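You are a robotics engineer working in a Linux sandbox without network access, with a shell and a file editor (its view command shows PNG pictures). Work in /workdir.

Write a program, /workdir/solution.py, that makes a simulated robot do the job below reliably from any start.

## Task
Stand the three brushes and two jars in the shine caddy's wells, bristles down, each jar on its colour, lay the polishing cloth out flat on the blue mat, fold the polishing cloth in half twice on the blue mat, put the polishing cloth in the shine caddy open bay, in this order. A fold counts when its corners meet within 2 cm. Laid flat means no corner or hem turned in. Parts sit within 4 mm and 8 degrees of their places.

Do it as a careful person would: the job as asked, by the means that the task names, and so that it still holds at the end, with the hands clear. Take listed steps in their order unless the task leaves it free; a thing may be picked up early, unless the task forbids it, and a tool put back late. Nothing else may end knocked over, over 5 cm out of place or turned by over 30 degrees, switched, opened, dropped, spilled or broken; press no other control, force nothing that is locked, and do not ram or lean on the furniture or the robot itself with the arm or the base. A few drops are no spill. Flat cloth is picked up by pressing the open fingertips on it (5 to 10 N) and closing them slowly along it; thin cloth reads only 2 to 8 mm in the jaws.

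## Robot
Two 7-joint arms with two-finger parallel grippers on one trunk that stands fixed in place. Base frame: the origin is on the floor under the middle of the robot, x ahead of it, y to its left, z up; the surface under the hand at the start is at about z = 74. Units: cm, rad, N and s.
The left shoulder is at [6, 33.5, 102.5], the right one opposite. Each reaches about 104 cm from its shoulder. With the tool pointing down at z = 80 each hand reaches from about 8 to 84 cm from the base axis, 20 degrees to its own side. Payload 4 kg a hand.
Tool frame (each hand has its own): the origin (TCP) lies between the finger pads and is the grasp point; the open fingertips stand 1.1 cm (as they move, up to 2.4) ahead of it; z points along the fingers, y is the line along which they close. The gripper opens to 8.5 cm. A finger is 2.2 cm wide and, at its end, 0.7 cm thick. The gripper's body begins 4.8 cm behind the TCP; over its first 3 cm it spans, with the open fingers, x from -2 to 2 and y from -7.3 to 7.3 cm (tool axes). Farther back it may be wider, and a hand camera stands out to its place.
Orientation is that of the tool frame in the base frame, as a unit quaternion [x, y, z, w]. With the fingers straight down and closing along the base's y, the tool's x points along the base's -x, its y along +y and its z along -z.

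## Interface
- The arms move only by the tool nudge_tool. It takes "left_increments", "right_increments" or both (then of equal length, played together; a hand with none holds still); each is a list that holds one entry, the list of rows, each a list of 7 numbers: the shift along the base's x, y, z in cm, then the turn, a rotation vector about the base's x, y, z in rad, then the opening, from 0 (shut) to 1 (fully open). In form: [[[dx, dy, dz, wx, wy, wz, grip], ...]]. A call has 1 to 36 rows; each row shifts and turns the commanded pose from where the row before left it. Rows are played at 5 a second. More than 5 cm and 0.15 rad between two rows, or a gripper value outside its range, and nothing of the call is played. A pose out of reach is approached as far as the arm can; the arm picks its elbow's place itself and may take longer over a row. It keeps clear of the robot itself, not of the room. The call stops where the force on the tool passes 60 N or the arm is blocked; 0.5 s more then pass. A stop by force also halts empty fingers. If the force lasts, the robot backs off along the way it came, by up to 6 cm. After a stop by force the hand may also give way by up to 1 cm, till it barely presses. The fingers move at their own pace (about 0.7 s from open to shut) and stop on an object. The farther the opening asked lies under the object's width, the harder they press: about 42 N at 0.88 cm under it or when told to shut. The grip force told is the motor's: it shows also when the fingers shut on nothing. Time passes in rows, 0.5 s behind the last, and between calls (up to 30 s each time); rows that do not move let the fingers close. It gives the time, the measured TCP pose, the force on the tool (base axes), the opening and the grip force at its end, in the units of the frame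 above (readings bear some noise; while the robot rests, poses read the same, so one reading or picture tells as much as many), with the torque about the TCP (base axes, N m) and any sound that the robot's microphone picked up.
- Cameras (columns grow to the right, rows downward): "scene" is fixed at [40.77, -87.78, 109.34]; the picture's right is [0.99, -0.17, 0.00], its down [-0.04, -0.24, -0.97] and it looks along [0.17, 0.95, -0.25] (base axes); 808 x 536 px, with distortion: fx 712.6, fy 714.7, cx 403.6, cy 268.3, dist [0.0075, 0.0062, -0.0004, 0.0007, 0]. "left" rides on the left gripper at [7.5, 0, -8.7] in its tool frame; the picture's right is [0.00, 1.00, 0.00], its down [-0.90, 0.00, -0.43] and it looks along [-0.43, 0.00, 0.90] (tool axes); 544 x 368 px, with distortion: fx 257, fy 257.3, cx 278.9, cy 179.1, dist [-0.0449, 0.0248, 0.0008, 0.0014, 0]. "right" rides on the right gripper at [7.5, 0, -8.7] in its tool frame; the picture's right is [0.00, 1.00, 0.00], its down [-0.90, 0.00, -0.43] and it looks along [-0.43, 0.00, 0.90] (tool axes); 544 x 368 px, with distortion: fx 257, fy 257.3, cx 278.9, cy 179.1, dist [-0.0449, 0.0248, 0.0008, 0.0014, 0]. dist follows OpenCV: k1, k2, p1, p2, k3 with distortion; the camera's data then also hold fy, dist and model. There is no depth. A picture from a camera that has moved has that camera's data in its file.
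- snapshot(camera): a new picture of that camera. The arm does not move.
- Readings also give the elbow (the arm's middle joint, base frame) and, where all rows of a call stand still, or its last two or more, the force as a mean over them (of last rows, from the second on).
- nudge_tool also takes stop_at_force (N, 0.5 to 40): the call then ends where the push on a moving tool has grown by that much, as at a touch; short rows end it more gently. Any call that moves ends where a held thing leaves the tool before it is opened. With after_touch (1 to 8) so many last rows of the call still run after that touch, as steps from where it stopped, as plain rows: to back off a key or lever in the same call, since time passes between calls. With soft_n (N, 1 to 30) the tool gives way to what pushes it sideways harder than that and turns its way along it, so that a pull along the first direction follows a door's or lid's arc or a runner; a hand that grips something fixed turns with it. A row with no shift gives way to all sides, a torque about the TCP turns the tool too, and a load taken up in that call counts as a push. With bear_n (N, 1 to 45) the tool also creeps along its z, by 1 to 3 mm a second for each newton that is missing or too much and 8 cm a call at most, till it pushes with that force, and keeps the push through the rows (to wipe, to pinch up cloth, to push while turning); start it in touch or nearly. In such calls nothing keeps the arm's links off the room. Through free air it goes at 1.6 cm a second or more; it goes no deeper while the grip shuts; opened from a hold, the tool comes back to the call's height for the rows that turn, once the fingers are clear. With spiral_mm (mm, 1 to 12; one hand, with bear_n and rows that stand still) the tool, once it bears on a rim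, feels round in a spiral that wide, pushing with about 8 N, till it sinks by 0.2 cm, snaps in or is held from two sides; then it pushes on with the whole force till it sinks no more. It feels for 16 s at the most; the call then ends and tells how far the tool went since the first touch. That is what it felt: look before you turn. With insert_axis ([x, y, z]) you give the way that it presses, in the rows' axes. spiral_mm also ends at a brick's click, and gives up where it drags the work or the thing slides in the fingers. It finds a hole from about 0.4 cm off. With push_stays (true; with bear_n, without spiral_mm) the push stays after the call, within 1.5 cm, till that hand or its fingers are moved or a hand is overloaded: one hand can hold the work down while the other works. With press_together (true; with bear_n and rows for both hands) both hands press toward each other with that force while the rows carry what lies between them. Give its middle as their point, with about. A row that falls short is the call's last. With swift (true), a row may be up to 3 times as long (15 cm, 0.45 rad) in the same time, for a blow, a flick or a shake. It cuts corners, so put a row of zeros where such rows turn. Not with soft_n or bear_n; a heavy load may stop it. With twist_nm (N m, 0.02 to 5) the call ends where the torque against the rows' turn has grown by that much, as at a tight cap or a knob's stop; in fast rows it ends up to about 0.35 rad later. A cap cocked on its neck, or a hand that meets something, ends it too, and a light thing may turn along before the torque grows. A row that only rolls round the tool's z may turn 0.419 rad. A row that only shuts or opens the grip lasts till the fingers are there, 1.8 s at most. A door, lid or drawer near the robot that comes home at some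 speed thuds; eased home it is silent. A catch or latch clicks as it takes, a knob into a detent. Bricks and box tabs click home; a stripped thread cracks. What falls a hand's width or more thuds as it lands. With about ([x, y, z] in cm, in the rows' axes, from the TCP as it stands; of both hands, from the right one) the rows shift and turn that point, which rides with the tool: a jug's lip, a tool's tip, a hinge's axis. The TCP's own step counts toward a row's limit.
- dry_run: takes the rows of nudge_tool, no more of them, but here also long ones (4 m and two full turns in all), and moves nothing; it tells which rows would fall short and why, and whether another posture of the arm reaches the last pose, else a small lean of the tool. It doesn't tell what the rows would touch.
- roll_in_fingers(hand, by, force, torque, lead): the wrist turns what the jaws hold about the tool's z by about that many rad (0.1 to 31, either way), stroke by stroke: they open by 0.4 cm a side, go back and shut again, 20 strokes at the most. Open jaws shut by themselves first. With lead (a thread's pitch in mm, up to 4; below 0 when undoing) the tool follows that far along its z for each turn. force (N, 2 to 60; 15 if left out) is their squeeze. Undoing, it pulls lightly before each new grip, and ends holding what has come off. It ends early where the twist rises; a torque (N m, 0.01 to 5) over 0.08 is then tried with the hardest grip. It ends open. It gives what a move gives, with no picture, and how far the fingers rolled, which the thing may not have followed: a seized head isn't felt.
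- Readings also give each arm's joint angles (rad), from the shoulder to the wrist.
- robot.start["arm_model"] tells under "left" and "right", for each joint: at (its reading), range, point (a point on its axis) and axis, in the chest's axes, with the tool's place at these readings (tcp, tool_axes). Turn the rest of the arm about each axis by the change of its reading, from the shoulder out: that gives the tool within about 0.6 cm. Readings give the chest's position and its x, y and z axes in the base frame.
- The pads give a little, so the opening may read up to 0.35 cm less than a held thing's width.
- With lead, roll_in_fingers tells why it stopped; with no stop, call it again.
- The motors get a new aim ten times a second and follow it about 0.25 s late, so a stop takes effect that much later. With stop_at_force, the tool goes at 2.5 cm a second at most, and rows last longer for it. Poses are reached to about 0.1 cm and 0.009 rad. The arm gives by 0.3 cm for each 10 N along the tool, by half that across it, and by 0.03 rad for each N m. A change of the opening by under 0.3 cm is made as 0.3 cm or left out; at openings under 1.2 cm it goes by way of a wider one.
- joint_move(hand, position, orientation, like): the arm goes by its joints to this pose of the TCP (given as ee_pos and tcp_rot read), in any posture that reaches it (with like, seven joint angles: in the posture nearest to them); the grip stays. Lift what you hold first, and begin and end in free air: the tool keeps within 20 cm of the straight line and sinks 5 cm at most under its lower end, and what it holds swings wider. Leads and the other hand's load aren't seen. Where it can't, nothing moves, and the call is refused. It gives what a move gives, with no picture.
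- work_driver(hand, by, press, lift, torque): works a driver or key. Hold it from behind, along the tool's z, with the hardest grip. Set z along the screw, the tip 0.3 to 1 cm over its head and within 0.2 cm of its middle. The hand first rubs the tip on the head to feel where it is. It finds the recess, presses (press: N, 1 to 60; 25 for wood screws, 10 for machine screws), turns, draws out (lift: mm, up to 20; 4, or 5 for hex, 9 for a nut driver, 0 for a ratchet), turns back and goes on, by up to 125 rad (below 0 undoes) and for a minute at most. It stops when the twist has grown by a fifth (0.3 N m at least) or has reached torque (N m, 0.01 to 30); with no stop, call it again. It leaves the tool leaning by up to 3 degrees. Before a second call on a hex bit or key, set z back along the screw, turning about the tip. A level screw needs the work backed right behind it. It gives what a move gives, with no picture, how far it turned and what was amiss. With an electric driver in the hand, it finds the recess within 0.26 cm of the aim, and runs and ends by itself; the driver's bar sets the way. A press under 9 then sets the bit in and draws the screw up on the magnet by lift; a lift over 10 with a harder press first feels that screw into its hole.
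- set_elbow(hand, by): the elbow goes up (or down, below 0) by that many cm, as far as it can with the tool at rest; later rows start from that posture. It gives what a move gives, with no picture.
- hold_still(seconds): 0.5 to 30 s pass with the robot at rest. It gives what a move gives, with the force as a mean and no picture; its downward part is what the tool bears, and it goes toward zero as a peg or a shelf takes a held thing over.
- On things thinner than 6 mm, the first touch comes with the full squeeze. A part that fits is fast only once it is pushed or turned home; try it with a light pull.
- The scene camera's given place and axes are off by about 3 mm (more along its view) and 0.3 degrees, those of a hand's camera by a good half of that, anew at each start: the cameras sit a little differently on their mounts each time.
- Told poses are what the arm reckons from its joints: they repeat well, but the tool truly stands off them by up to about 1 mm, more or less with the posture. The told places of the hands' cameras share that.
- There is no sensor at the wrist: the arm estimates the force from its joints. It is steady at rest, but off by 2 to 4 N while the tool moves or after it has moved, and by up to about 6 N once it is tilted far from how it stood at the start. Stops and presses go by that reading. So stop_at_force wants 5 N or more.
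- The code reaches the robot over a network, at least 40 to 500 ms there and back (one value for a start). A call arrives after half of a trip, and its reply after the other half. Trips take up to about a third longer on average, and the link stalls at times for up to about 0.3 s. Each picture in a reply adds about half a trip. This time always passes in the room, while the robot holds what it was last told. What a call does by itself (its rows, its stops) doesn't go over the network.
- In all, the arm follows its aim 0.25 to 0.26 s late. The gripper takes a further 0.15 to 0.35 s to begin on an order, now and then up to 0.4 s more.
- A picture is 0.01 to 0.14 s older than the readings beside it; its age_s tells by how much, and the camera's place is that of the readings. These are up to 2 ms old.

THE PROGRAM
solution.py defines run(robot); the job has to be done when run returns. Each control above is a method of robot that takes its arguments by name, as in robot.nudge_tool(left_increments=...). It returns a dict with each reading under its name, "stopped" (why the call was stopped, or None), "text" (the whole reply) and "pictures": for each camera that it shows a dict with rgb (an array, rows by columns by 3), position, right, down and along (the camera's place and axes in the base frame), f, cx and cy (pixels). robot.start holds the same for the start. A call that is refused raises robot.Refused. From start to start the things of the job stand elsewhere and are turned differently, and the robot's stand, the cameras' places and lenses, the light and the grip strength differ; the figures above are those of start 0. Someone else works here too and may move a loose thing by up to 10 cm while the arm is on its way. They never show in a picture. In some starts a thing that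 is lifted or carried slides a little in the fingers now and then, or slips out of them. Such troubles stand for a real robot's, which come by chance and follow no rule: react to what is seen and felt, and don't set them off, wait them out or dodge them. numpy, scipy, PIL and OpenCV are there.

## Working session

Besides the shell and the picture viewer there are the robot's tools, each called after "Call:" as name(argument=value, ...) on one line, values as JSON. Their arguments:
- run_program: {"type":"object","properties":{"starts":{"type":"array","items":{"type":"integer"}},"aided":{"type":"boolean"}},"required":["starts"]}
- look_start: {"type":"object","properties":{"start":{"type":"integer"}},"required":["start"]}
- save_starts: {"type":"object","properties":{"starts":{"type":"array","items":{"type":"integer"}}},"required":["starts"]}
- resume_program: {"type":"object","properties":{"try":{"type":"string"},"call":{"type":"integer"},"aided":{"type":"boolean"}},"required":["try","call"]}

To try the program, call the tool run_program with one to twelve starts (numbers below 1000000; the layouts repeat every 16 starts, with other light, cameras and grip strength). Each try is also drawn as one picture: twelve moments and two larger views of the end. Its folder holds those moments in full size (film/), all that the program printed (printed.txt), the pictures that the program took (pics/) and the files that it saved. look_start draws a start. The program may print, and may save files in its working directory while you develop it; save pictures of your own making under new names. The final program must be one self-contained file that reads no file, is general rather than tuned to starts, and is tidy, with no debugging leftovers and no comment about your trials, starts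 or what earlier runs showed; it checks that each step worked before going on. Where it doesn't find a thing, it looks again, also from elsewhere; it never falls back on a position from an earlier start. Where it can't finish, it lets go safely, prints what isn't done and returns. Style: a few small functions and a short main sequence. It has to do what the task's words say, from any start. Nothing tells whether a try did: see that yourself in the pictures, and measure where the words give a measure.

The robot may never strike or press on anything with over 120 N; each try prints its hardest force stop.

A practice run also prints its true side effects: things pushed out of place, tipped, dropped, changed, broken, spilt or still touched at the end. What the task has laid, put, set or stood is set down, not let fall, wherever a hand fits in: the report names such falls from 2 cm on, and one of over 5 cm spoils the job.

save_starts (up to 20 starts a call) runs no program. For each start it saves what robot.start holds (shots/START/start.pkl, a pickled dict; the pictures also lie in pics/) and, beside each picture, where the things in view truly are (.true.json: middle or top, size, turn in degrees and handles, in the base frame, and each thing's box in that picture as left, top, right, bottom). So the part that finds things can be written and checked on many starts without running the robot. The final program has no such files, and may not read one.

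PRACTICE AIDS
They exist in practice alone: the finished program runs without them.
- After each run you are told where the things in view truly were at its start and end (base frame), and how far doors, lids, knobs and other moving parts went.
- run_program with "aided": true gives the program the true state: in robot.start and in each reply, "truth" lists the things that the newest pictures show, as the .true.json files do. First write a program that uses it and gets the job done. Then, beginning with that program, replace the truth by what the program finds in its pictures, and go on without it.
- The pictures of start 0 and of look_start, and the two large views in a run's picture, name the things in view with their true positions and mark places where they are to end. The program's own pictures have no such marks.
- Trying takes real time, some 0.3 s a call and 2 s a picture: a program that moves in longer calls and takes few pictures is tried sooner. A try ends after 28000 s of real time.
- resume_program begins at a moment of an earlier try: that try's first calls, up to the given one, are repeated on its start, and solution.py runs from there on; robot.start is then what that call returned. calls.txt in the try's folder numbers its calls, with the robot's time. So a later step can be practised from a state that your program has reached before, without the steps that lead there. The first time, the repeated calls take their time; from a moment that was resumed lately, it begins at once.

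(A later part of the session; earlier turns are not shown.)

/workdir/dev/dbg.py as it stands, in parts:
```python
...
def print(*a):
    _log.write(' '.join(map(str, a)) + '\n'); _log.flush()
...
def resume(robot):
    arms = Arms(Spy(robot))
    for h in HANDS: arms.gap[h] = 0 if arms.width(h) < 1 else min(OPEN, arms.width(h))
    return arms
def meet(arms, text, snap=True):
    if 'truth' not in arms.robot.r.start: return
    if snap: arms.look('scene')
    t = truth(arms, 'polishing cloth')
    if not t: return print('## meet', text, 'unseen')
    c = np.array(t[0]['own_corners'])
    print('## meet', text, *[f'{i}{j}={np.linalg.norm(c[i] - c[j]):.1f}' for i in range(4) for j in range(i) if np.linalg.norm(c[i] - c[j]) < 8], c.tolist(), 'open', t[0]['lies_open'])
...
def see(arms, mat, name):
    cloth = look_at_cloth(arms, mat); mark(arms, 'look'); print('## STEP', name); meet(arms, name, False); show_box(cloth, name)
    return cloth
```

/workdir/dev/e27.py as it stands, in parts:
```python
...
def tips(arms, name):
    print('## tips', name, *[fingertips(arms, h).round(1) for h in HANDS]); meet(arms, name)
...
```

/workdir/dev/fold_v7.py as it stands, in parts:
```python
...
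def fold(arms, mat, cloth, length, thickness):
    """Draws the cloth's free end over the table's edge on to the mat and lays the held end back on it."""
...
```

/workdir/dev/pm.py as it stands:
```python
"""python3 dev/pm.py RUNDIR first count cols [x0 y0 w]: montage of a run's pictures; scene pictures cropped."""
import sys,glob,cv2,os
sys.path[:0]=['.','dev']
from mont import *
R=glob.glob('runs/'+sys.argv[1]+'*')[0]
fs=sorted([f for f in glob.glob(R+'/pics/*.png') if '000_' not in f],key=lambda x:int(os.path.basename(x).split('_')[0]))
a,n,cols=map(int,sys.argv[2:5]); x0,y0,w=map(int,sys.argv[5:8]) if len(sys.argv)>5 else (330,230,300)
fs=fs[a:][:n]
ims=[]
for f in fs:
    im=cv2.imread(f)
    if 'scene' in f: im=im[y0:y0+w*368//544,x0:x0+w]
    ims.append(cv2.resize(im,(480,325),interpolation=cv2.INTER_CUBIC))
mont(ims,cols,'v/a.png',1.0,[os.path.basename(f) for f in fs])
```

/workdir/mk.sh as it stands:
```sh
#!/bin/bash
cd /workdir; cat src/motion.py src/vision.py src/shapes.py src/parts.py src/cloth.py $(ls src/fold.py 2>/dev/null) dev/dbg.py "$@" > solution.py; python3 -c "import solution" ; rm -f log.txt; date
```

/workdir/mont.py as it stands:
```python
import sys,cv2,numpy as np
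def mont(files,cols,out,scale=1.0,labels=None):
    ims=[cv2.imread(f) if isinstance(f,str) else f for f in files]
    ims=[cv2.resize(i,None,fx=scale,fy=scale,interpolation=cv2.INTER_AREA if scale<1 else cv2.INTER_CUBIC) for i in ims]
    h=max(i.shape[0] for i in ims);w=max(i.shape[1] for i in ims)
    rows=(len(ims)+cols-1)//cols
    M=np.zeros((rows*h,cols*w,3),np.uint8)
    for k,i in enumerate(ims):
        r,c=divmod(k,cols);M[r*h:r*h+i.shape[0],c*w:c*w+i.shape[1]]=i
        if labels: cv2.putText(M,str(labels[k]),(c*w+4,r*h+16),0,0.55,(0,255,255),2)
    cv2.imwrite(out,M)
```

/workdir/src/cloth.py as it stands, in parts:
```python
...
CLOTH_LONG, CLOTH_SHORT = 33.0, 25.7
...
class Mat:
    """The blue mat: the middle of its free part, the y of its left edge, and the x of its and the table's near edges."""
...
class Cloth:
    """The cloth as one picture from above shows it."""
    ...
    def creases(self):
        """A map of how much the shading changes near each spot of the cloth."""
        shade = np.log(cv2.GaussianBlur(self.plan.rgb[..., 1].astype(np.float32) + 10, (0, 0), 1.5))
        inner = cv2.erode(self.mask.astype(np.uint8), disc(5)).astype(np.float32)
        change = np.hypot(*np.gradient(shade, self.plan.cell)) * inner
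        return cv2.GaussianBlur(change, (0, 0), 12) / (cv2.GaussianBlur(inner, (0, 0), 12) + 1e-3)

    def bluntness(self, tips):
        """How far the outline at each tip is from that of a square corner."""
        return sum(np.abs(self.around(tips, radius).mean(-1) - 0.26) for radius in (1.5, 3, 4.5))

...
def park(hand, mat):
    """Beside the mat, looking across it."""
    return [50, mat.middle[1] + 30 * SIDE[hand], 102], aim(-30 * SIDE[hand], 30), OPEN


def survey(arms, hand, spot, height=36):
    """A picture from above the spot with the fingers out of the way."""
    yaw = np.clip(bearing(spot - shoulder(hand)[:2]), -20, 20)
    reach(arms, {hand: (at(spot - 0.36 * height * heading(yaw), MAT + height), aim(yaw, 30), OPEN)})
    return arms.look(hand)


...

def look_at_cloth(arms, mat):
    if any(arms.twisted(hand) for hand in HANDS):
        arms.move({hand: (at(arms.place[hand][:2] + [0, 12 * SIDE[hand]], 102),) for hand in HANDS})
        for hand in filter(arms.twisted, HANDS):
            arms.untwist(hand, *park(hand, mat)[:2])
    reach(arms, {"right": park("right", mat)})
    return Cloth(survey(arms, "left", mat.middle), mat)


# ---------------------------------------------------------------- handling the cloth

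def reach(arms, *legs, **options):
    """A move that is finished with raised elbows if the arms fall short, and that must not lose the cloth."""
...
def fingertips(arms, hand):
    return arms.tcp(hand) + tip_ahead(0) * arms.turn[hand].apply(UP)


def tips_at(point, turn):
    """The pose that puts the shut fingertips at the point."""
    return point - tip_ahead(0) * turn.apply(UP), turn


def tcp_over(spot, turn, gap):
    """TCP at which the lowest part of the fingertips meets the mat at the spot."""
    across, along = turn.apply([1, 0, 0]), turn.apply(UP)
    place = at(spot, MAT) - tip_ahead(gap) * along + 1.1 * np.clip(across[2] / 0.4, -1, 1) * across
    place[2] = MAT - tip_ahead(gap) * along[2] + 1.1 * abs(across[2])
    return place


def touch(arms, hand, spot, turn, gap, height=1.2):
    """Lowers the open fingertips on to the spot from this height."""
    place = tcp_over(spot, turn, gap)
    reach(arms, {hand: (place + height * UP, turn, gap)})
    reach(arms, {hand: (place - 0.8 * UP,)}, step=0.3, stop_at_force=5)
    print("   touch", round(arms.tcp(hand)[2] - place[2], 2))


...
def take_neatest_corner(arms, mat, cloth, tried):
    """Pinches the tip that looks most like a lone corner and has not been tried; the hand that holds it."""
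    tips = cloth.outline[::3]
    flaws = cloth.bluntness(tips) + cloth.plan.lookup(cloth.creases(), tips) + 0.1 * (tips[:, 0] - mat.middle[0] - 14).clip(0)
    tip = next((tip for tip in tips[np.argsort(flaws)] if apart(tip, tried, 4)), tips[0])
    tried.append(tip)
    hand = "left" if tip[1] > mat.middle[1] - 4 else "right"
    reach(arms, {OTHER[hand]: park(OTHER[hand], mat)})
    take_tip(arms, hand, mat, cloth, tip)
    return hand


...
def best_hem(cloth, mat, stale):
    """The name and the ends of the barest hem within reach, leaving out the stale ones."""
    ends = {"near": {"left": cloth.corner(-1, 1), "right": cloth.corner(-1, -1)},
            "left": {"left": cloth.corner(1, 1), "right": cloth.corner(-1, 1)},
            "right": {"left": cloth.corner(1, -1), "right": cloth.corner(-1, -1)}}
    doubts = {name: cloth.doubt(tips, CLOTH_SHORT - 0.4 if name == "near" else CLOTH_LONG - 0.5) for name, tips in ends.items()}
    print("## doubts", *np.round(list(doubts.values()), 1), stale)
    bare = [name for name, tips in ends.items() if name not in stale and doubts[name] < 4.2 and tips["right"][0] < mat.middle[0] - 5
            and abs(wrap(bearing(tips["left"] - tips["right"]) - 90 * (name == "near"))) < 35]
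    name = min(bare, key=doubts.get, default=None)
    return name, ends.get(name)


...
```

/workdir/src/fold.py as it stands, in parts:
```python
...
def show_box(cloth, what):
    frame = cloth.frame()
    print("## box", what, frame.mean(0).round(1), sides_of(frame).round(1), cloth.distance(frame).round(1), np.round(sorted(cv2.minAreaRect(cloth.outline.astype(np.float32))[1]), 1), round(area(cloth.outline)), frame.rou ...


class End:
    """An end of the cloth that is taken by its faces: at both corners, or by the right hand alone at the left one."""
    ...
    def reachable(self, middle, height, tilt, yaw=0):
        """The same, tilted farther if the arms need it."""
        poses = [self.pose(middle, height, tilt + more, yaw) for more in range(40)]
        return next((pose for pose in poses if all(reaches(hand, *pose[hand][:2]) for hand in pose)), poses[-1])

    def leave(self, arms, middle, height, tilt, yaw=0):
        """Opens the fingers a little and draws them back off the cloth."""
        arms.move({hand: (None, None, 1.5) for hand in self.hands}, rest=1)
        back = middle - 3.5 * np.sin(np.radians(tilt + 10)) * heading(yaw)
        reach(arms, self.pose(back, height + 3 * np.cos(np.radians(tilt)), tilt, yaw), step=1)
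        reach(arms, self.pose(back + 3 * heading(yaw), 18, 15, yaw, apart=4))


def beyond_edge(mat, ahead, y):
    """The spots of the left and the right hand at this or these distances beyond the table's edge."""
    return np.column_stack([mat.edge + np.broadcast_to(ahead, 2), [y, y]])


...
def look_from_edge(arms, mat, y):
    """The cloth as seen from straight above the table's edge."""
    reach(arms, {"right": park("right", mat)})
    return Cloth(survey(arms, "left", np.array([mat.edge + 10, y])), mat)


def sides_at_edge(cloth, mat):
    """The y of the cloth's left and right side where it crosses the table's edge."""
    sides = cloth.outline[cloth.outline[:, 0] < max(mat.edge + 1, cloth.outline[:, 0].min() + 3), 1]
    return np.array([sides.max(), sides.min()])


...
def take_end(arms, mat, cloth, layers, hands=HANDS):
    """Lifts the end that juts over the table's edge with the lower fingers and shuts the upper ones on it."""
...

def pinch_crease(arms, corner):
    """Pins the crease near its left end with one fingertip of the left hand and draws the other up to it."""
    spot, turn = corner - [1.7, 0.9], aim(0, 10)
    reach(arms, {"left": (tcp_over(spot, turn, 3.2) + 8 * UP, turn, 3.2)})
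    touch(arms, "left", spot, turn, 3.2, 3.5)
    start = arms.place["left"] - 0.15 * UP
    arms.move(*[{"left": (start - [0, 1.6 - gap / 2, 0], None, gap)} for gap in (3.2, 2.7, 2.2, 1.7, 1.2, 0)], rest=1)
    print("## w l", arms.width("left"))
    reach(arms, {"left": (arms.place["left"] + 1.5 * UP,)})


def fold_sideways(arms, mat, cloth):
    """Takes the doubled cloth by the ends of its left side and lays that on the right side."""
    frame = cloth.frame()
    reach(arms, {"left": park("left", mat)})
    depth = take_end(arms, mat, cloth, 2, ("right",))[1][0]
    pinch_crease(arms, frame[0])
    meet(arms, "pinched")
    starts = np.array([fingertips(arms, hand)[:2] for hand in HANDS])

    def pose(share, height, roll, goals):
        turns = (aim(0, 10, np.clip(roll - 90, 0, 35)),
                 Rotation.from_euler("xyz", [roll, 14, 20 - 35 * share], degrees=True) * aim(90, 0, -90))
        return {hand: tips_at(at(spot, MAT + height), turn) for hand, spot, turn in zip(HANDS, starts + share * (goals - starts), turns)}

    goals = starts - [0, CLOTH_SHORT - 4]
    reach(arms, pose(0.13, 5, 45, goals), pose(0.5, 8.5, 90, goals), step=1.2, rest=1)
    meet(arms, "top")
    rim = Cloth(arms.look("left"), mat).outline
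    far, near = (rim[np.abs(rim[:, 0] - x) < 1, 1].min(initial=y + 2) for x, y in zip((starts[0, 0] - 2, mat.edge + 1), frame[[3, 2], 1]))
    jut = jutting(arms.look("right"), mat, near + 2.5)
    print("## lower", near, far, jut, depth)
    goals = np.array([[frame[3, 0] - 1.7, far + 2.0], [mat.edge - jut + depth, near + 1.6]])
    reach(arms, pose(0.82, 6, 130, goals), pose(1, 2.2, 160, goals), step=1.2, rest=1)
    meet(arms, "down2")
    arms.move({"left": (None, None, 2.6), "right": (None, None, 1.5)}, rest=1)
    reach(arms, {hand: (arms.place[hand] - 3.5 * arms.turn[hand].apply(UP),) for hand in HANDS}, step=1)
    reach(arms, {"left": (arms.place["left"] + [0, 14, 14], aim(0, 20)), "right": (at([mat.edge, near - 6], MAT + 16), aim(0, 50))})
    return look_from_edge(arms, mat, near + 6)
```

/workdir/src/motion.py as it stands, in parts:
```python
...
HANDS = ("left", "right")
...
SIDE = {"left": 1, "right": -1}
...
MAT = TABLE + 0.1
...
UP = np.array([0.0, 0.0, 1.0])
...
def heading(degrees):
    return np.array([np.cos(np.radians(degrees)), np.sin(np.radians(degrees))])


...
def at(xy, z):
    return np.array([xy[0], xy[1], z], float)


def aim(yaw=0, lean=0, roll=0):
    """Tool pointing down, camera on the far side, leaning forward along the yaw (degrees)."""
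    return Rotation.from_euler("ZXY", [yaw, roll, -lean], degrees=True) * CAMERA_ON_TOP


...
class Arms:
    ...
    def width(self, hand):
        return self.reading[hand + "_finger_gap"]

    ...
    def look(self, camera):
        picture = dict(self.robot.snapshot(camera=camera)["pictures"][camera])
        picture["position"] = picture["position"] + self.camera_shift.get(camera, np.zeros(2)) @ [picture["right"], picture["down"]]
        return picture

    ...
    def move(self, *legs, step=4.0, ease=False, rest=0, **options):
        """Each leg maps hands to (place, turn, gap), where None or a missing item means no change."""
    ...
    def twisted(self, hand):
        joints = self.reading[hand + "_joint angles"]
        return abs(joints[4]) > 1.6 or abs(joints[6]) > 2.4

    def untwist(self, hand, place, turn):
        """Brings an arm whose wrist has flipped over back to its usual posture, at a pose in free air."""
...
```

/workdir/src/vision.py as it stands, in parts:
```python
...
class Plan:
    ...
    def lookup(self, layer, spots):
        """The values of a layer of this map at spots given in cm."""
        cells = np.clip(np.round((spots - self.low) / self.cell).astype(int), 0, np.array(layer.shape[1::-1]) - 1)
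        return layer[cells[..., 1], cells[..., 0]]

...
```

```bash
cd /workdir && cp src/fold.py dev/fold_v8.py && python3 - <<'E'
import re
p='src/cloth.py'; s=open(p).read()
old=s[s.index('def look_at_cloth'):s.index('# ---------------------------------------------------------------- handling the cloth')]
new='''def untwist_arms(arms, mat):
    if any(arms.twisted(hand) for hand in HANDS):
        arms.move({hand: (at(arms.place[hand][:2] + [0, 12 * SIDE[hand]], 102),) for hand in HANDS})
        for hand in filter(arms.twisted, HANDS):
            arms.untwist(hand, *park(hand, mat)[:2])


def look_at_cloth(arms, mat, spot=None):
    """The cloth as seen from above a spot, or else from above the middle of the mat."""
    untwist_arms(arms, mat)
    reach(arms, {"right": park("right", mat)})
    return Cloth(survey(arms, "left", mat.middle if spot is None else spot), mat)


'''
s=s.replace(old,new)
s=s.replace("""    flaws = cloth.bluntness(tips) + cloth.plan.lookup(cloth.creases(), tips) + 0.1 * (tips[:, 0] - mat.middle[0] - 14).clip(0)
""","""    flaws = (cloth.bluntness(tips) + cloth.plan.lookup(cloth.creases(), tips)
             + 0.1 * (tips[:, 0] - mat.middle[0] - 14).clip(0) + 9 * (tips[:, 0] < mat.edge + 1))
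""")
s=s.replace("""and doubts[name] < 4.2 and tips["right"][0] < mat.middle[0] - 5
""","""and doubts[name] < 4.2
            and mat.edge + 1 < min(tips["left"][0], tips["right"][0]) and tips["right"][0] < mat.middle[0] - 5
""")
open(p,'w').write(s)

p='src/motion.py'; s=open(p).read()
s=s.replace("return abs(joints[4]) > 1.6 or abs(joints[6]) > 2.4","return abs(joints[0]) > 2.2 or abs(joints[4]) > 1.6 or abs(joints[6]) > 2.4")
open(p,'w').write(s)

p='src/fold.py'; s=open(p).read()
s=s.replace('''    reach(arms, {"right": park("right", mat)})
    return Cloth(survey(arms, "left", np.array([mat.edge + 10, y])), mat)
''','''    return look_at_cloth(arms, mat, np.array([mat.edge + 10, y]))
''')
s=s[:s.index('def pinch_crease')]+'''def pinch_crease(arms, corner):
    """Pins the crease near its left end with one fingertip of the left hand and draws the other up to it."""
    spot, turn = corner - [1.7, 0.9], aim(0, 25)
    reach(arms, {"left": (tcp_over(spot, turn, 3.2) + 8 * UP, turn, 3.2)})
    touch(arms, "left", spot, turn, 3.2, 3.5)
    start = arms.place["left"] - 0.15 * UP
    arms.move(*[{"left": (start - [0, 1.6 - gap / 2, 0], None, gap)} for gap in (3.2, 2.7, 2.2, 1.7, 1.2, 0)], rest=1)
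    print("## w l", arms.width("left"))
    reach(arms, {"left": (arms.place["left"] + 1.5 * UP,)})


def fold_sideways(arms, mat, cloth):
    """Takes the doubled cloth by the ends of its left side and lays that on the right side."""
    frame = cloth.frame()
    reach(arms, {"left": park("left", mat)})
    untwist_arms(arms, mat)
    take_end(arms, mat, cloth, 2, ("right",))
    pinch_crease(arms, frame[0])
    meet(arms, "pinched")
    starts = np.array([fingertips(arms, hand)[:2] for hand in HANDS])
    goals = starts + [frame[3, 0] - frame[0, 0], 4 - CLOTH_SHORT]

    def pose(share, height, roll):
        turns = (aim(0, 25, np.clip(roll - 90, 0, 20)),
                 Rotation.from_euler("xyz", [roll, 14, 20 - 35 * share], degrees=True) * aim(90, 0, -90))
        return {hand: tips_at(at(spot, MAT + height), turn) for hand, spot, turn in zip(HANDS, starts + share * (goals - starts), turns)}

    reach(arms, pose(0.13, 5, 45), pose(0.5, 8.5, 90), step=1.2, rest=1)
    meet(arms, "top")
    rim = Cloth(arms.look("left"), mat).outline
    far, near = (rim[np.abs(rim[:, 0] - x) < 1, 1].min(initial=y + 2) for x, y in zip((starts[0, 0] - 2, mat.edge + 1), frame[[3, 2], 1]))
    print("## lower", near, far)
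    goals[:, 1] = far + 2.0, near + 1.4
    reach(arms, pose(0.82, 6, 130), pose(1, 2.2, 160), step=1.2, rest=1)
    meet(arms, "down2")
    arms.move({"left": (None, None, 2.6), "right": (None, None, 1.5)}, rest=1)
    reach(arms, {hand: (arms.place[hand] - 3.5 * arms.turn[hand].apply(UP),) for hand in HANDS}, step=1)
    reach(arms, {"left": (arms.place["left"] + [0, 14, 14], aim(0, 20)), "right": (at([mat.edge, near - 6], MAT + 16), aim(0, 50))})
    return look_from_edge(arms, mat, near + 6)


def lay_packet(arms, end, spot, floor, yaw, height, tilt):
    """Lowers the hanging folded cloth and draws it towards the robot till the end held is over the spot."""
    stops = (14, 20, 15), (14, 14, 15), (11, 12, 20), (4.5, 5.8, min(tilt + 8, 26)), (0, height, tilt)
    poses = [end.reachable(spot + ahead * heading(yaw), floor - MAT + height, tilt, yaw) for ahead, height, tilt in stops]
    reach(arms, poses[0], ease=True, step=3, rest=3)
    meet(arms, "hang")
    reach(arms, *poses[1:], step=1.2, rest=1)
    meet(arms, "laid")


def rest_on_mat(arms, mat, cloth):
    """Moves the folded cloth from the table's edge wholly on to the mat, lets go, and takes it again by the same end."""
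    end, y = take_end(arms, mat, cloth, 4)[0], sides_at_edge(cloth, mat).mean()
    spot = np.array([mat.near + 5, np.clip(y, mat.middle[1] - 3, mat.middle[1] + 3)])
    reach(arms, *[end.pose(beyond_edge(mat, ahead, y), height, tilt) for ahead, height, tilt in ((2.5, 7, 60), (8, 15, 25), (13, 21, 15))], step=2)
    lay_packet(arms, end, spot, MAT, 0, 1.2, 0)
    reach(arms, end.pose(spot - [0.6, 0], 1.2, 0, gap=3.6), rest=2)
    reach(arms, end.pose(spot - [0.6, 0], 9, 0, apart=1), step=1.5, rest=6)
    meet(arms, "free")
    for hand in HANDS: arms.look(hand)
    reach(arms, end.pose(spot - [0.9, 0], 2, 0, gap=4))
    for hand in HANDS:
        arms.move({hand: (arms.place[hand] - 2.5 * UP,)}, step=0.3, stop_at_force=5)
        print("## tips", fingertips(arms, hand))
    meet(arms, "touch")
    for hand in HANDS: arms.look(hand)
    arms.move({hand: (None, None, 0) for hand in HANDS}, rest=2)
    print("## w", arms.width("left"), arms.width("right"))
    meet(arms, "regripped")
    for hand in HANDS: arms.look(hand)
    reach(arms, *[end.pose(spot + [ahead, 0], height, tilt) for ahead, height, tilt in ((0.5, 4, 10), (6, 13, 15), (12, 21, 15))], step=2)
    return end
'''
open(p,'w').write(s)
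E
cat > dev/e43.py <<'E'

def run(robot):
    arms = resume(robot)
    mat = Mat([70.7, 3.2], 20.8, 52.8, 48.78)
    arms.camera_shift = {'left': np.array([0.08, 0.32]), 'right': np.array([0.02, 0])}
    cloth = look_from_edge(arms, mat, 7.5)
    meet(arms, 'f1'); show_box(cloth, 'f1')
    cloth = fold_sideways(arms, mat, cloth)
    meet(arms, 'f2'); show_box(cloth, 'f2')
    end = rest_on_mat(arms, mat, cloth)
    spot = np.array([58, 5.])
    lay_packet(arms, end, spot, MAT, 0, 2.2, 28)
    end.leave(arms, spot, 2.2, 28)
    see(arms, mat, 'end')
E
./mk.sh dev/e43.py
```

```text
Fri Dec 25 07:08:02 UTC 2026
```

Call:
resume_program(try="082_start11", call=139, aided=true)

```text
start 11: the program ran to its end; ended at 364 s after 73 calls; force stops 0; side effects: none; picture: runs/087_start11/film.png
truly, at the start (base frame, cm): black cream jar middle [65.2, -23.6, 76.9], turned 0.0 degrees; brown cream jar middle [57.4, -23.6, 76.9], turned 0.0 degrees; dauber brush middle [71.8, -23.3, 78.7], turned -90.0 degrees; dauber brush middle [71.8, -31.3, 78.7], turned -90.0 degrees; shine brush middle [61.2, -31.3, 76.8], turned 0.0 degrees; polishing cloth middle [78.1, -6.7, 76.0], its own corners [[73.6, 1.4, 74.2], [69.3, -7.6, 74.5], [84.9, -9.7, 74.2], [84.1, 0.9, 74.3]], 24% lying open; blue mat top [70.8, 3.0, 74.1], turned -90.0 degrees; shine caddy open bay top [64.3, -27.3, 74.8], turned 0.0 degrees; navy cream jar middle [57.3, 26.3, 76.1], turned -90.0 degrees; thumb nut middle [55.8, -41.2, 74.7], turned -90.0 degrees; suede brush middle [68.3, 26.3, 76.0], turned -2.0 degrees; spacer middle [55.8, -46.8, 75.7], turned -90.0 degrees; thumb nut middle [62.0, -41.2, 74.7], turned -90.0 degrees; spacer middle [62.0, -46.8, 75.7], turned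 -90.0 degrees; sole brush middle [56.3, -56.5, 76.0], turned -88.0 degrees; thumb nut middle [68.2, -41.2, 74.7], turned -90.0 degrees
truly, at the end (base frame, cm): black cream jar middle [65.2, -23.6, 76.9], turned 0.0 degrees; brown cream jar middle [57.4, -23.6, 76.9], turned 0.0 degrees; dauber brush middle [71.8, -23.3, 78.7], turned -90.0 degrees; dauber brush middle [71.8, -31.3, 78.7], turned -90.0 degrees; shine brush middle [61.2, -31.3, 76.8], turned 0.0 degrees; polishing cloth middle [63.8, 5.6, 75.6], its own corners [[69.5, 15.3, 74.3], [56.9, -1.6, 74.2], [56.8, -0.1, 74.5], [56.7, 0.1, 74.6]], 26% lying open; blue mat top [70.8, 3.0, 74.1], turned -90.0 degrees; shine caddy open bay top [64.3, -27.3, 74.8], turned 0.0 degrees; thumb nut middle [55.8, -41.2, 74.7], turned -90.0 degrees; thumb nut middle [62.0, -41.2, 74.7], turned -90.0 degrees; spacer middle [55.8, -46.8, 75.7], turned -90.0 degrees; spacer middle [62.0, -46.8, 75.7], turned -90.0 degrees; thumb nut middle [68.2, -41.2, 74.7], turned -90.0 degrees; shine caddy middle [71.0, -27.3, 75.4], turned 0.0 degrees; spacer middle [68.2, -46.8, 75.7], turned -90.0 degrees; navy cream jar middle [57.3, 26.3, 76.1], turned -90.0 degrees
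truly, parts that move: brown carton right bottom flap turns from 90 (shut) to 0 (open) degrees: -0 at the start, -0 to -0 on the way, -0 at the end; brown carton back bottom flap turns from 90 (shut) to 0 (open) degrees: 0 at the start, 0 to 0 on the way, 0 at the end; brown carton right wall turns from 90 (shut) to 0 (open) degrees: 2 at the start, 2 to 2 on the way, 2 at the end; brown carton back wall turns from 90 (shut) to 0 (open) degrees: 178 at the start, 178 to 178 on the way, 178 at the end; brown carton right top flap turns from 90 (shut) to 0 (open) degrees: -0 at the start, -0 to -0 on the way, -0 at the end; brown carton back top flap turns from 90 (shut) to 0 (open) degrees: 0 at the start, 0 to 0 on the way, 0 at the end
```

```bash
cd /workdir; grep -E '^##|!!' runs/087*/log.txt | cut -c1-260; python3 dev/pm.py 087 -24 24 4 300 260 340
```

```text
## meet f1 10=0.5 32=0.7 [[46.9, -4.5, 71.9], [46.8, -4.7, 72.3], [46.3, 20.6, 73.7], [46.9, 20.7, 74.0]] open 0.49
## box f1 [54.6  8. ] [16.4 25.6 14.9 26.3] [0.5 0.5 0.5 0.2] [16.3 26.7] 405 [[62.9, 20.8], [46.5, 21.1], [47.0, -4.6], [61.9, -5.4]]
## untwist left [-2.93, -0.394, -1.991, 1.829, -0.955, 1.246, 1.799]
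   !! ['right hand out of reach, approached as far as the arm can: row 1']
## w 8.52 0.24 juts [2.48 1.98] sides [21.1 -4.8]
## tips [48.83 19.45 75.94]
## meet gripped 10=0.5 32=0.9 [[46.5, -4.4, 72.2], [46.5, -4.7, 72.6], [46.7, 20.3, 76.5], [47.5, 20.7, 76.2]] open 0.5
## w l 0.32
## meet pinched 10=0.4 32=0.9 [[46.6, -4.4, 72.2], [46.6, -4.6, 72.6], [46.8, 20.3, 76.5], [47.5, 20.7, 76.2]] open 0.5
## meet top 10=0.7 32=1.0 [[47.1, -5.1, 71.9], [46.9, -5.4, 72.5], [47.0, 8.4, 84.2], [48.0, 8.5, 84.4]] open 0.31
## lower -2.5785151499633745 -5.299999999999997
## meet down2 10=0.6 20=6.1 21=5.8 30=5.6 31=5.3 32=1.3 [[47.0, -5.1, 72.0], [46.9, -5.4, 72.5], [46.0, -1.8, 77.0], [46.8, -2.8, 77.1]] open 0.26
## meet f2 10=0.6 20=2.1 21=2.2 30=2.5 31=2.4 32=1.3 [[47.2, -5.1, 71.8], [47.1, -5.4, 72.3], [46.1, -3.4, 72.5], [46.5, -3.6, 73.7]] open 0.26
## box f2 [53.9  1.4] [16.4 13.2 15.8 12.7] [0.2 0.4 1.2 0.2] [13.2 16.5] 206 [[61.8, 7.9], [45.4, 7.9], [46.2, -5.3], [62.0, -4.8]]
   !! ['left hand out of reach, approached as far as the arm can: row 1']
   !! ['right hand out of reach, approached as far as the arm can: row 1']
## w 0.52 0.32 juts [3.28 2.58] sides [ 8.  -5.2]
## tips [48.67  5.78 76.12]
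## tips [49.22 -3.67 75.98]
## meet gripped 10=1.1 20=2.5 21=2.1 30=1.9 31=1.9 32=0.8 [[47.7, -4.7, 76.2], [46.7, -5.0, 76.6], [46.0, -3.0, 76.7], [46.8, -3.1, 76.6]] open 0.26
## meet hang 10=1.0 20=2.4 21=2.1 30=1.7 31=1.8 32=0.9 [[71.3, -4.6, 95.9], [71.2, -4.9, 96.8], [71.0, -2.9, 97.5], [71.3, -3.1, 96.7]] open 0.09
## meet laid 10=0.8 20=2.3 21=2.1 30=1.8 31=1.8 32=0.8 [[57.8, -4.7, 77.3], [57.9, -4.9, 78.1], [57.9, -2.9, 78.8], [58.0, -3.1, 78.0]] open 0.21
## meet free 10=0.6 20=1.9 21=2.0 30=1.8 31=2.2 32=1.1 [[55.0, -5.3, 74.2], [54.6, -5.7, 74.3], [53.9, -3.8, 74.6], [54.9, -3.7, 75.1]] open 0.26
## tips [57.07  5.84 75.23]
## tips [57.07 -3.71 74.59]
## meet touch 10=0.7 20=1.8 21=2.0 30=1.9 31=2.2 32=0.8 [[55.0, -5.3, 74.2], [54.5, -5.7, 74.5], [54.0, -3.8, 74.4], [54.7, -3.5, 74.7]] open 0.26
## w 0.2 0.32
## meet regripped 10=0.7 20=1.3 21=1.8 30=1.7 31=2.2 32=0.7 [[55.9, -4.9, 74.2], [55.8, -5.5, 74.5], [55.4, -3.7, 74.5], [56.0, -3.3, 74.6]] open 0.24
## meet hang 21=1.8 31=2.5 32=0.9 [[69.0, 15.8, 81.4], [71.2, -1.8, 92.8], [71.2, 0.0, 92.7], [71.2, 0.6, 93.4]] open 0.17
## meet laid 21=1.7 31=2.5 32=1.0 [[69.5, 15.1, 74.4], [57.8, -1.8, 74.9], [57.8, -0.1, 74.8], [57.5, 0.6, 75.4]] open 0.25
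## look {} [[69.5, 15.3, 74.3], [56.9, -1.6, 74.2], [56.8, -0.1, 74.5], [56.7, 0.1, 74.6]] open 0.26 top 78.0 edges [21.1  1.5  0.2 19.9]
## STEP end
## meet end 21=1.5 31=1.8 32=0.2 [[69.5, 15.3, 74.3], [56.9, -1.6, 74.2], [56.8, -0.1, 74.5], [56.7, 0.1, 74.6]] open 0.26
## box end [63.8  5.9] [13.7 15.2 15.6 16.3] [2.  0.7 1.8 0.8] [15.9 16.7] 216 [[71.3, 14.4], [57.7, 13.1], [55.2, -1.9], [70.8, -1.9]]
```

View /workdir/v/a.png

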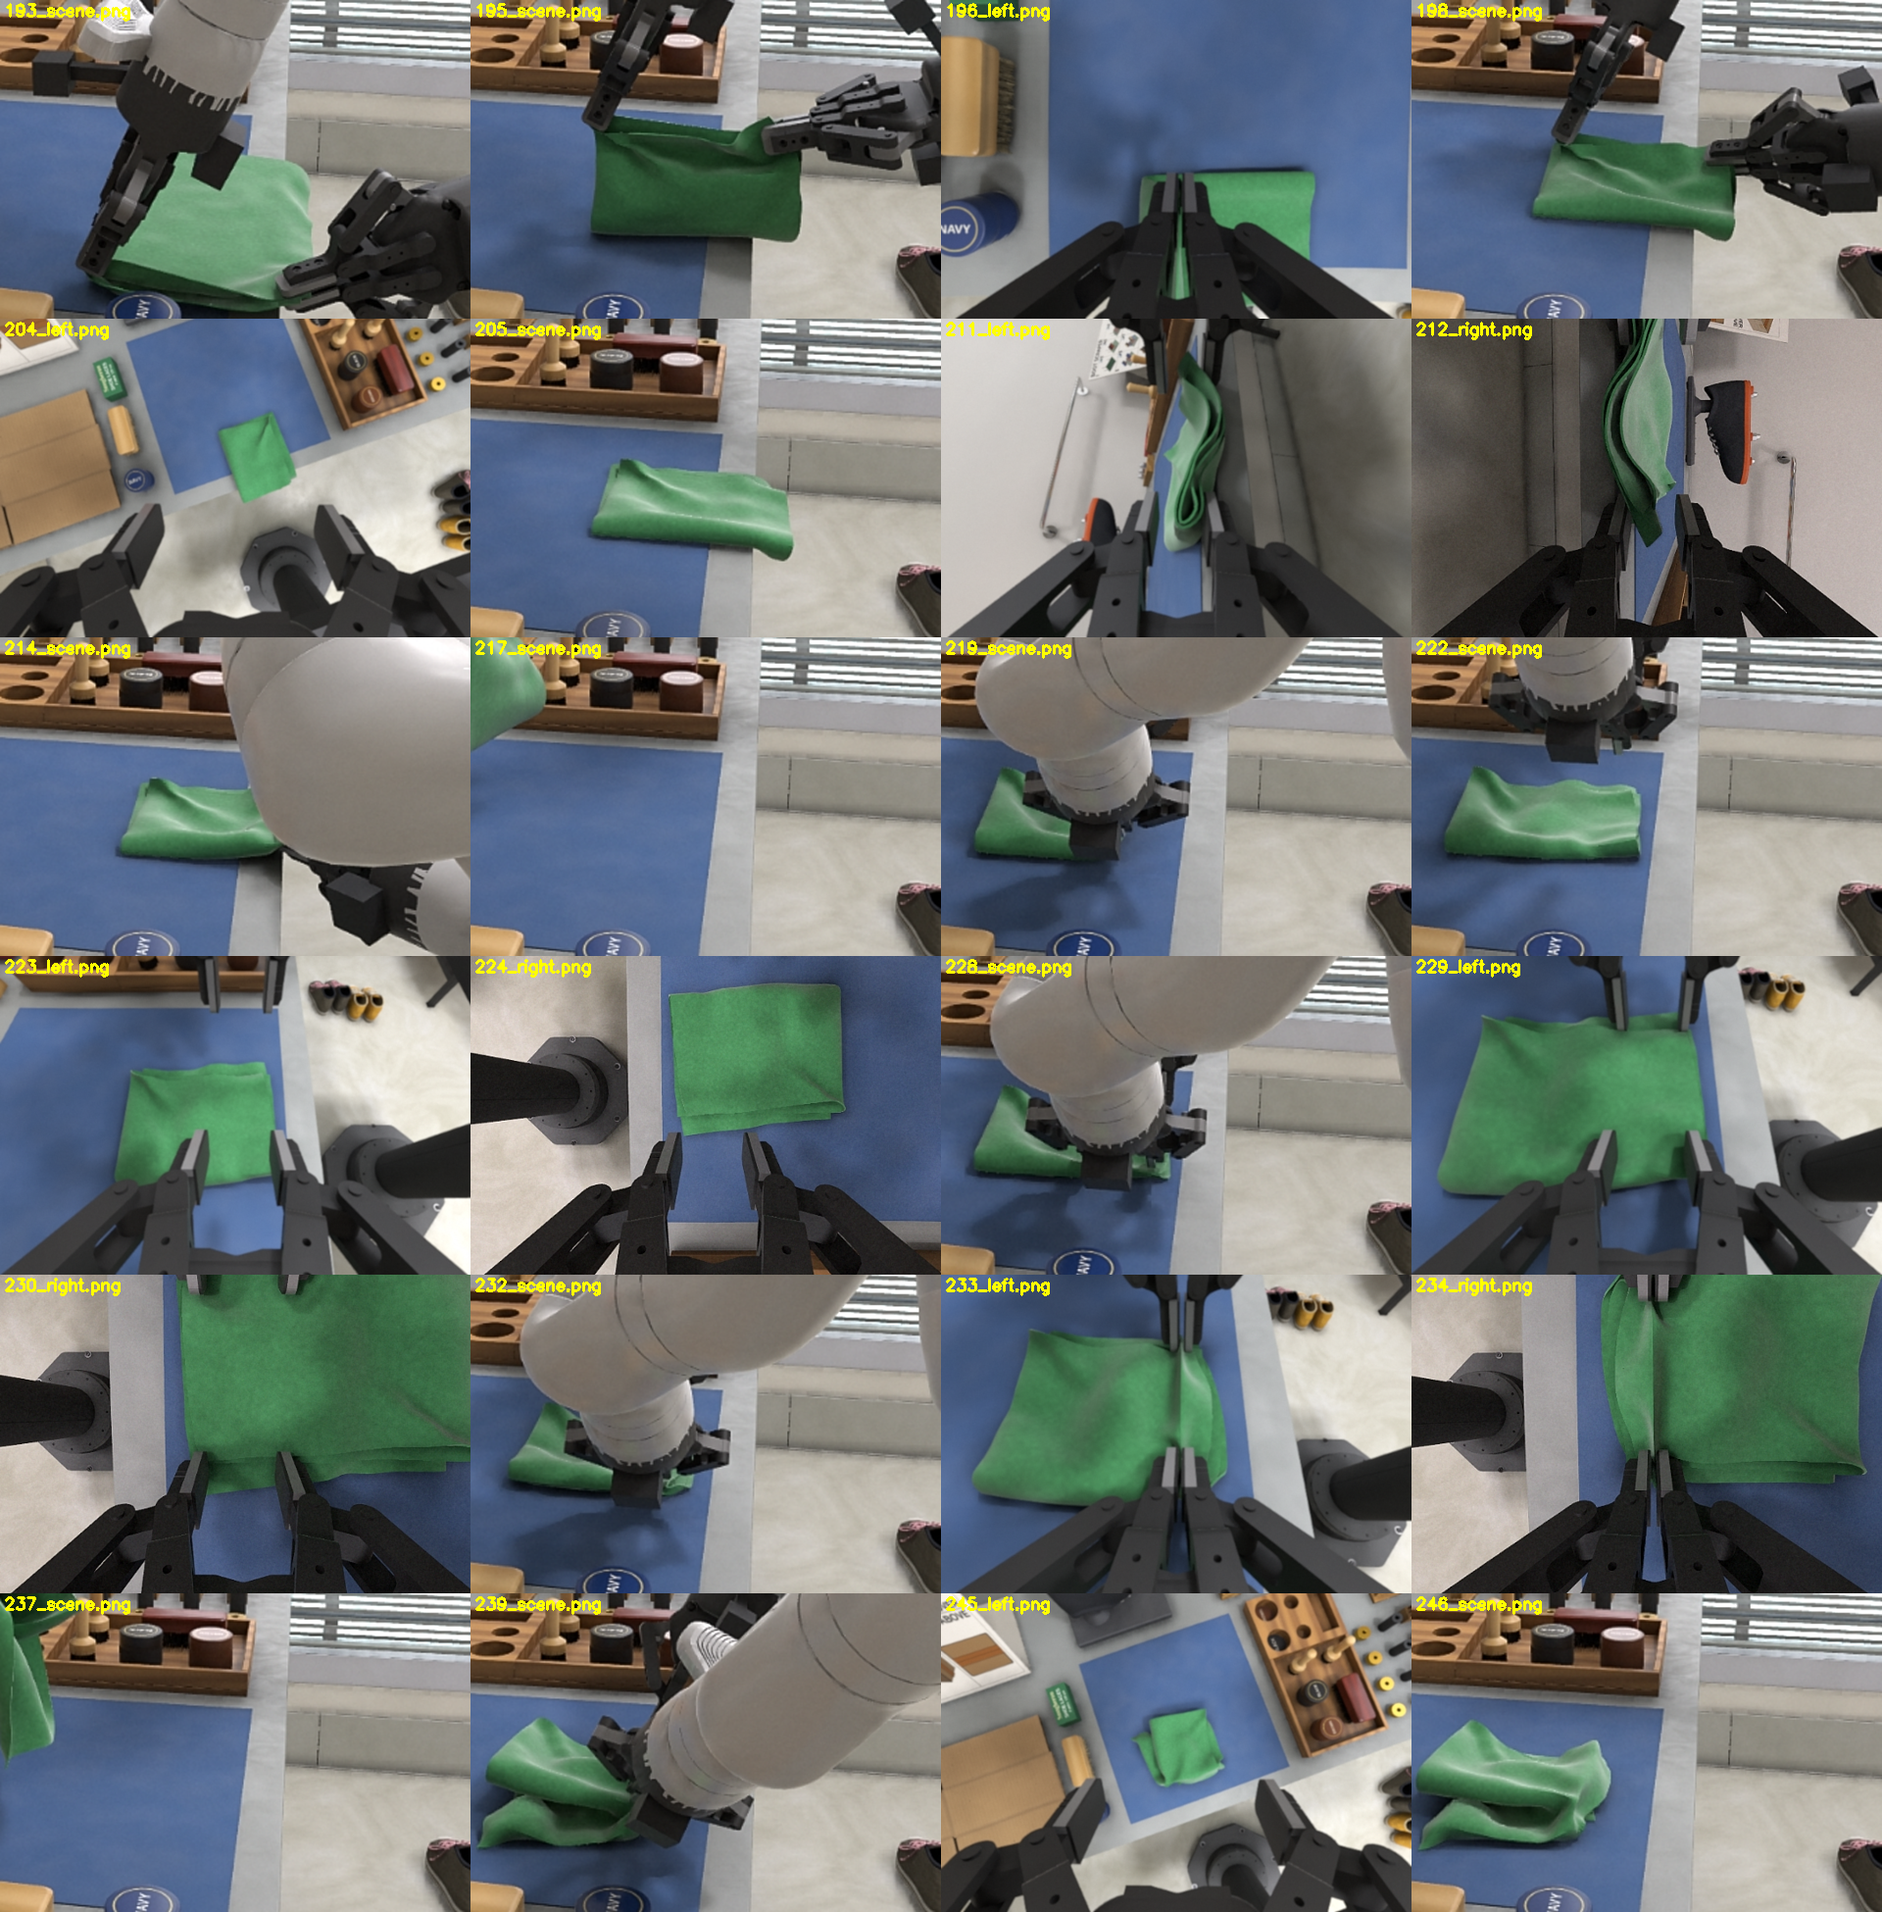

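```bash
cd /workdir && python3 - <<'E'
p='src/fold.py'; s=open(p).read()
a=s.index('def pinch_crease'); b=s.index('def fold_sideways')
s=s[:a]+'''def pinch_rim(arms, grips, inward, gap):
    """Each hand sets its open fingertips across the cloth's rim, pins it with the inner one and draws the outer one up."""
    reach(arms, {hand: (tcp_over(spot, turn, gap) + 7 * UP, turn, gap) for hand, (spot, turn) in grips.items()})
    for hand, (spot, turn) in grips.items():
        touch(arms, hand, spot, turn, gap, 3.5)
    meet(arms, "touch")
    for hand in grips: arms.look(hand)
    arms.move(*[{hand: (arms.place[hand] + at((gap - left) / 2 * inward, -0.15), None, left) for hand in grips}
                for left in [*np.linspace(gap, 1.2, 5), 0]], rest=1)
    print("## w", [arms.width(hand) for hand in grips])
    reach(arms, {hand: (arms.place[hand] + 1.5 * UP,) for hand in grips})


'''+s[b:]
s=s.replace("    pinch_crease(arms, frame[0])\n","""    pinch_rim(arms, {"left": (frame[0] - [1.7, 0.9], aim(0, 25))}, heading(-90), 3.2)\n""")
s=s.replace("""    far, near = (rim[np.abs(rim[:, 0] - x) < 1, 1].min(initial=y + 2) for x, y in zip((starts[0, 0] - 2, mat.edge + 1), frame[[3, 2], 1]))
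    print("## lower", near, far)
    goals[:, 1] = far + 2.0, near + 1.4
""","""    far, near = (rim[np.abs(rim[:, 0] - x) < 1, 1].min(initial=y + 2) for x, y in zip((starts[0, 0] - 2, mat.near + 1.5), frame[[3, 2], 1]))
    print("## lower", near, far)
    goals[:, 1] = far + 1.8, near + 2.1
""")
a=s.index('    lay_packet(arms, end, spot, MAT, 0, 1.2, 0)')
s=s[:a]+'''    lay_packet(arms, end, spot, MAT, 0, 1.6, 28)
    end.leave(arms, spot, 1.6, 28)
    return look_at_cloth(arms, mat, spot + [6, 0])


def take_packet(arms, cloth):
    """Pinches all four layers of the folded cloth at both ends of its near side and lifts it."""
    rim, sides = cloth.outline, cloth.frame()[1:3, 1]
    end, grips = End(sides[0] - sides[1], HANDS), {}
    for hand in HANDS:
        y = sides.mean() + end.aside[hand]
        grips[hand] = np.array([rim[np.abs(rim[:, 1] - y) < 1.5, 0].min() + 1.2, y]), aim(-90 * SIDE[hand], end.lean[hand])
    pinch_rim(arms, grips, heading(0), 3.8)
    meet(arms, "regripped")
    for hand in HANDS: arms.look(hand)
    spot = np.array([fingertips(arms, "right")[0], sides.mean()])
    reach(arms, *[end.pose(spot + [ahead, 0], height, tilt) for ahead, height, tilt in ((0.5, 4, 10), (6, 13, 15), (12, 21, 15))], step=2)
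    return end
'''
s=s.replace("spot = np.array([mat.near + 5,","spot = np.array([mat.near + 6,")
open(p,'w').write(s)
E
cat > dev/e43.py <<'E'

def run(robot):
    arms = resume(robot)
    mat = Mat([70.7, 3.2], 20.8, 52.8, 48.78)
    arms.camera_shift = {'left': np.array([0.08, 0.32]), 'right': np.array([0.02, 0])}
    cloth = look_from_edge(arms, mat, 7.5)
    meet(arms, 'f1'); show_box(cloth, 'f1')
    cloth = fold_sideways(arms, mat, cloth)
    meet(arms, 'f2'); show_box(cloth, 'f2')
    cloth = rest_on_mat(arms, mat, cloth)
    meet(arms, 'rest'); show_box(cloth, 'rest')
    end = take_packet(arms, cloth)
    spot = np.array([58, 5.])
    lay_packet(arms, end, spot, MAT, 0, 2.2, 28)
    end.leave(arms, spot, 2.2, 28)
    see(arms, mat, 'end')
E
./mk.sh dev/e43.py
```

```text
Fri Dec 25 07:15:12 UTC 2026
```

Call:
resume_program(try="082_start11", call=139, aided=true)

```text
start 11: the program ran to its end; ended at 380 s after 80 calls; force stops 0; side effects: none; picture: runs/088_start11/film.png
truly, at the start (base frame, cm): black cream jar middle [65.2, -23.6, 76.9], turned 0.0 degrees; brown cream jar middle [57.4, -23.6, 76.9], turned 0.0 degrees; dauber brush middle [71.8, -23.3, 78.7], turned -90.0 degrees; dauber brush middle [71.8, -31.3, 78.7], turned -90.0 degrees; shine brush middle [61.2, -31.3, 76.8], turned 0.0 degrees; polishing cloth middle [78.1, -6.7, 76.0], its own corners [[73.6, 1.4, 74.2], [69.3, -7.6, 74.5], [84.9, -9.7, 74.2], [84.1, 0.9, 74.3]], 24% lying open; blue mat top [70.8, 3.0, 74.1], turned -90.0 degrees; shine caddy open bay top [64.3, -27.3, 74.8], turned 0.0 degrees; navy cream jar middle [57.3, 26.3, 76.1], turned -90.0 degrees; thumb nut middle [55.8, -41.2, 74.7], turned -90.0 degrees; suede brush middle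 [68.3, 26.3, 76.0], turned -2.0 degrees; spacer middle [55.8, -46.8, 75.7], turned -90.0 degrees; thumb nut middle [62.0, -41.2, 74.7], turned -90.0 degrees; spacer middle [62.0, -46.8, 75.7], turned -90.0 degrees; sole brush middle [56.3, -56.5, 76.0], turned -88.0 degrees; thumb nut middle [68.2, -41.2, 74.7], turned -90.0 degrees
truly, at the end (base frame, cm): black cream jar middle [65.2, -23.6, 76.9], turned 0.0 degrees; brown cream jar middle [57.4, -23.6, 76.9], turned 0.0 degrees; dauber brush middle [71.8, -23.3, 78.7], turned -90.0 degrees; dauber brush middle [71.8, -31.3, 78.7], turned -90.0 degrees; shine brush middle [61.2, -31.3, 76.8], turned 0.0 degrees; polishing cloth middle [65.3, 9.3, 75.6], its own corners [[61.8, 12.5, 74.2], [61.5, 10.6, 74.2], [56.1, 5.9, 74.2], [55.5, 2.4, 74.2]], 29% lying open; blue mat top [70.8, 3.0, 74.1], turned -90.0 degrees; shine caddy open bay top [64.3, -27.3, 74.8], turned 0.0 degrees; thumb nut middle [55.8, -41.2, 74.7], turned -90.0 degrees; thumb nut middle [62.0, -41.2, 74.7], turned -90.0 degrees; spacer middle [55.8, -46.8, 75.7], turned -90.0 degrees; spacer middle [62.0, -46.8, 75.7], turned -90.0 degrees; thumb nut middle [68.2, -41.2, 74.7], turned -90.0 degrees; shine caddy middle [71.0, -27.3, 75.4], turned 0.0 degrees; spacer middle [68.2, -46.8, 75.7], turned -90.0 degrees; navy cream jar middle [57.3, 26.3, 76.1], turned -90.0 degrees
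truly, parts that move: brown carton right bottom flap turns from 90 (shut) to 0 (open) degrees: -0 at the start, -0 to -0 on the way, -0 at the end; brown carton back bottom flap turns from 90 (shut) to 0 (open) degrees: 0 at the start, 0 to 0 on the way, 0 at the end; brown carton right wall turns from 90 (shut) to 0 (open) degrees: 2 at the start, 2 to 2 on the way, 2 at the end; brown carton back wall turns from 90 (shut) to 0 (open) degrees: 178 at the start, 178 to 178 on the way, 178 at the end; brown carton right top flap turns from 90 (shut) to 0 (open) degrees: -0 at the start, -0 to -0 on the way, -0 at the end; brown carton back top flap turns from 90 (shut) to 0 (open) degrees: 0 at the start, 0 to 0 on the way, 0 at the end
```

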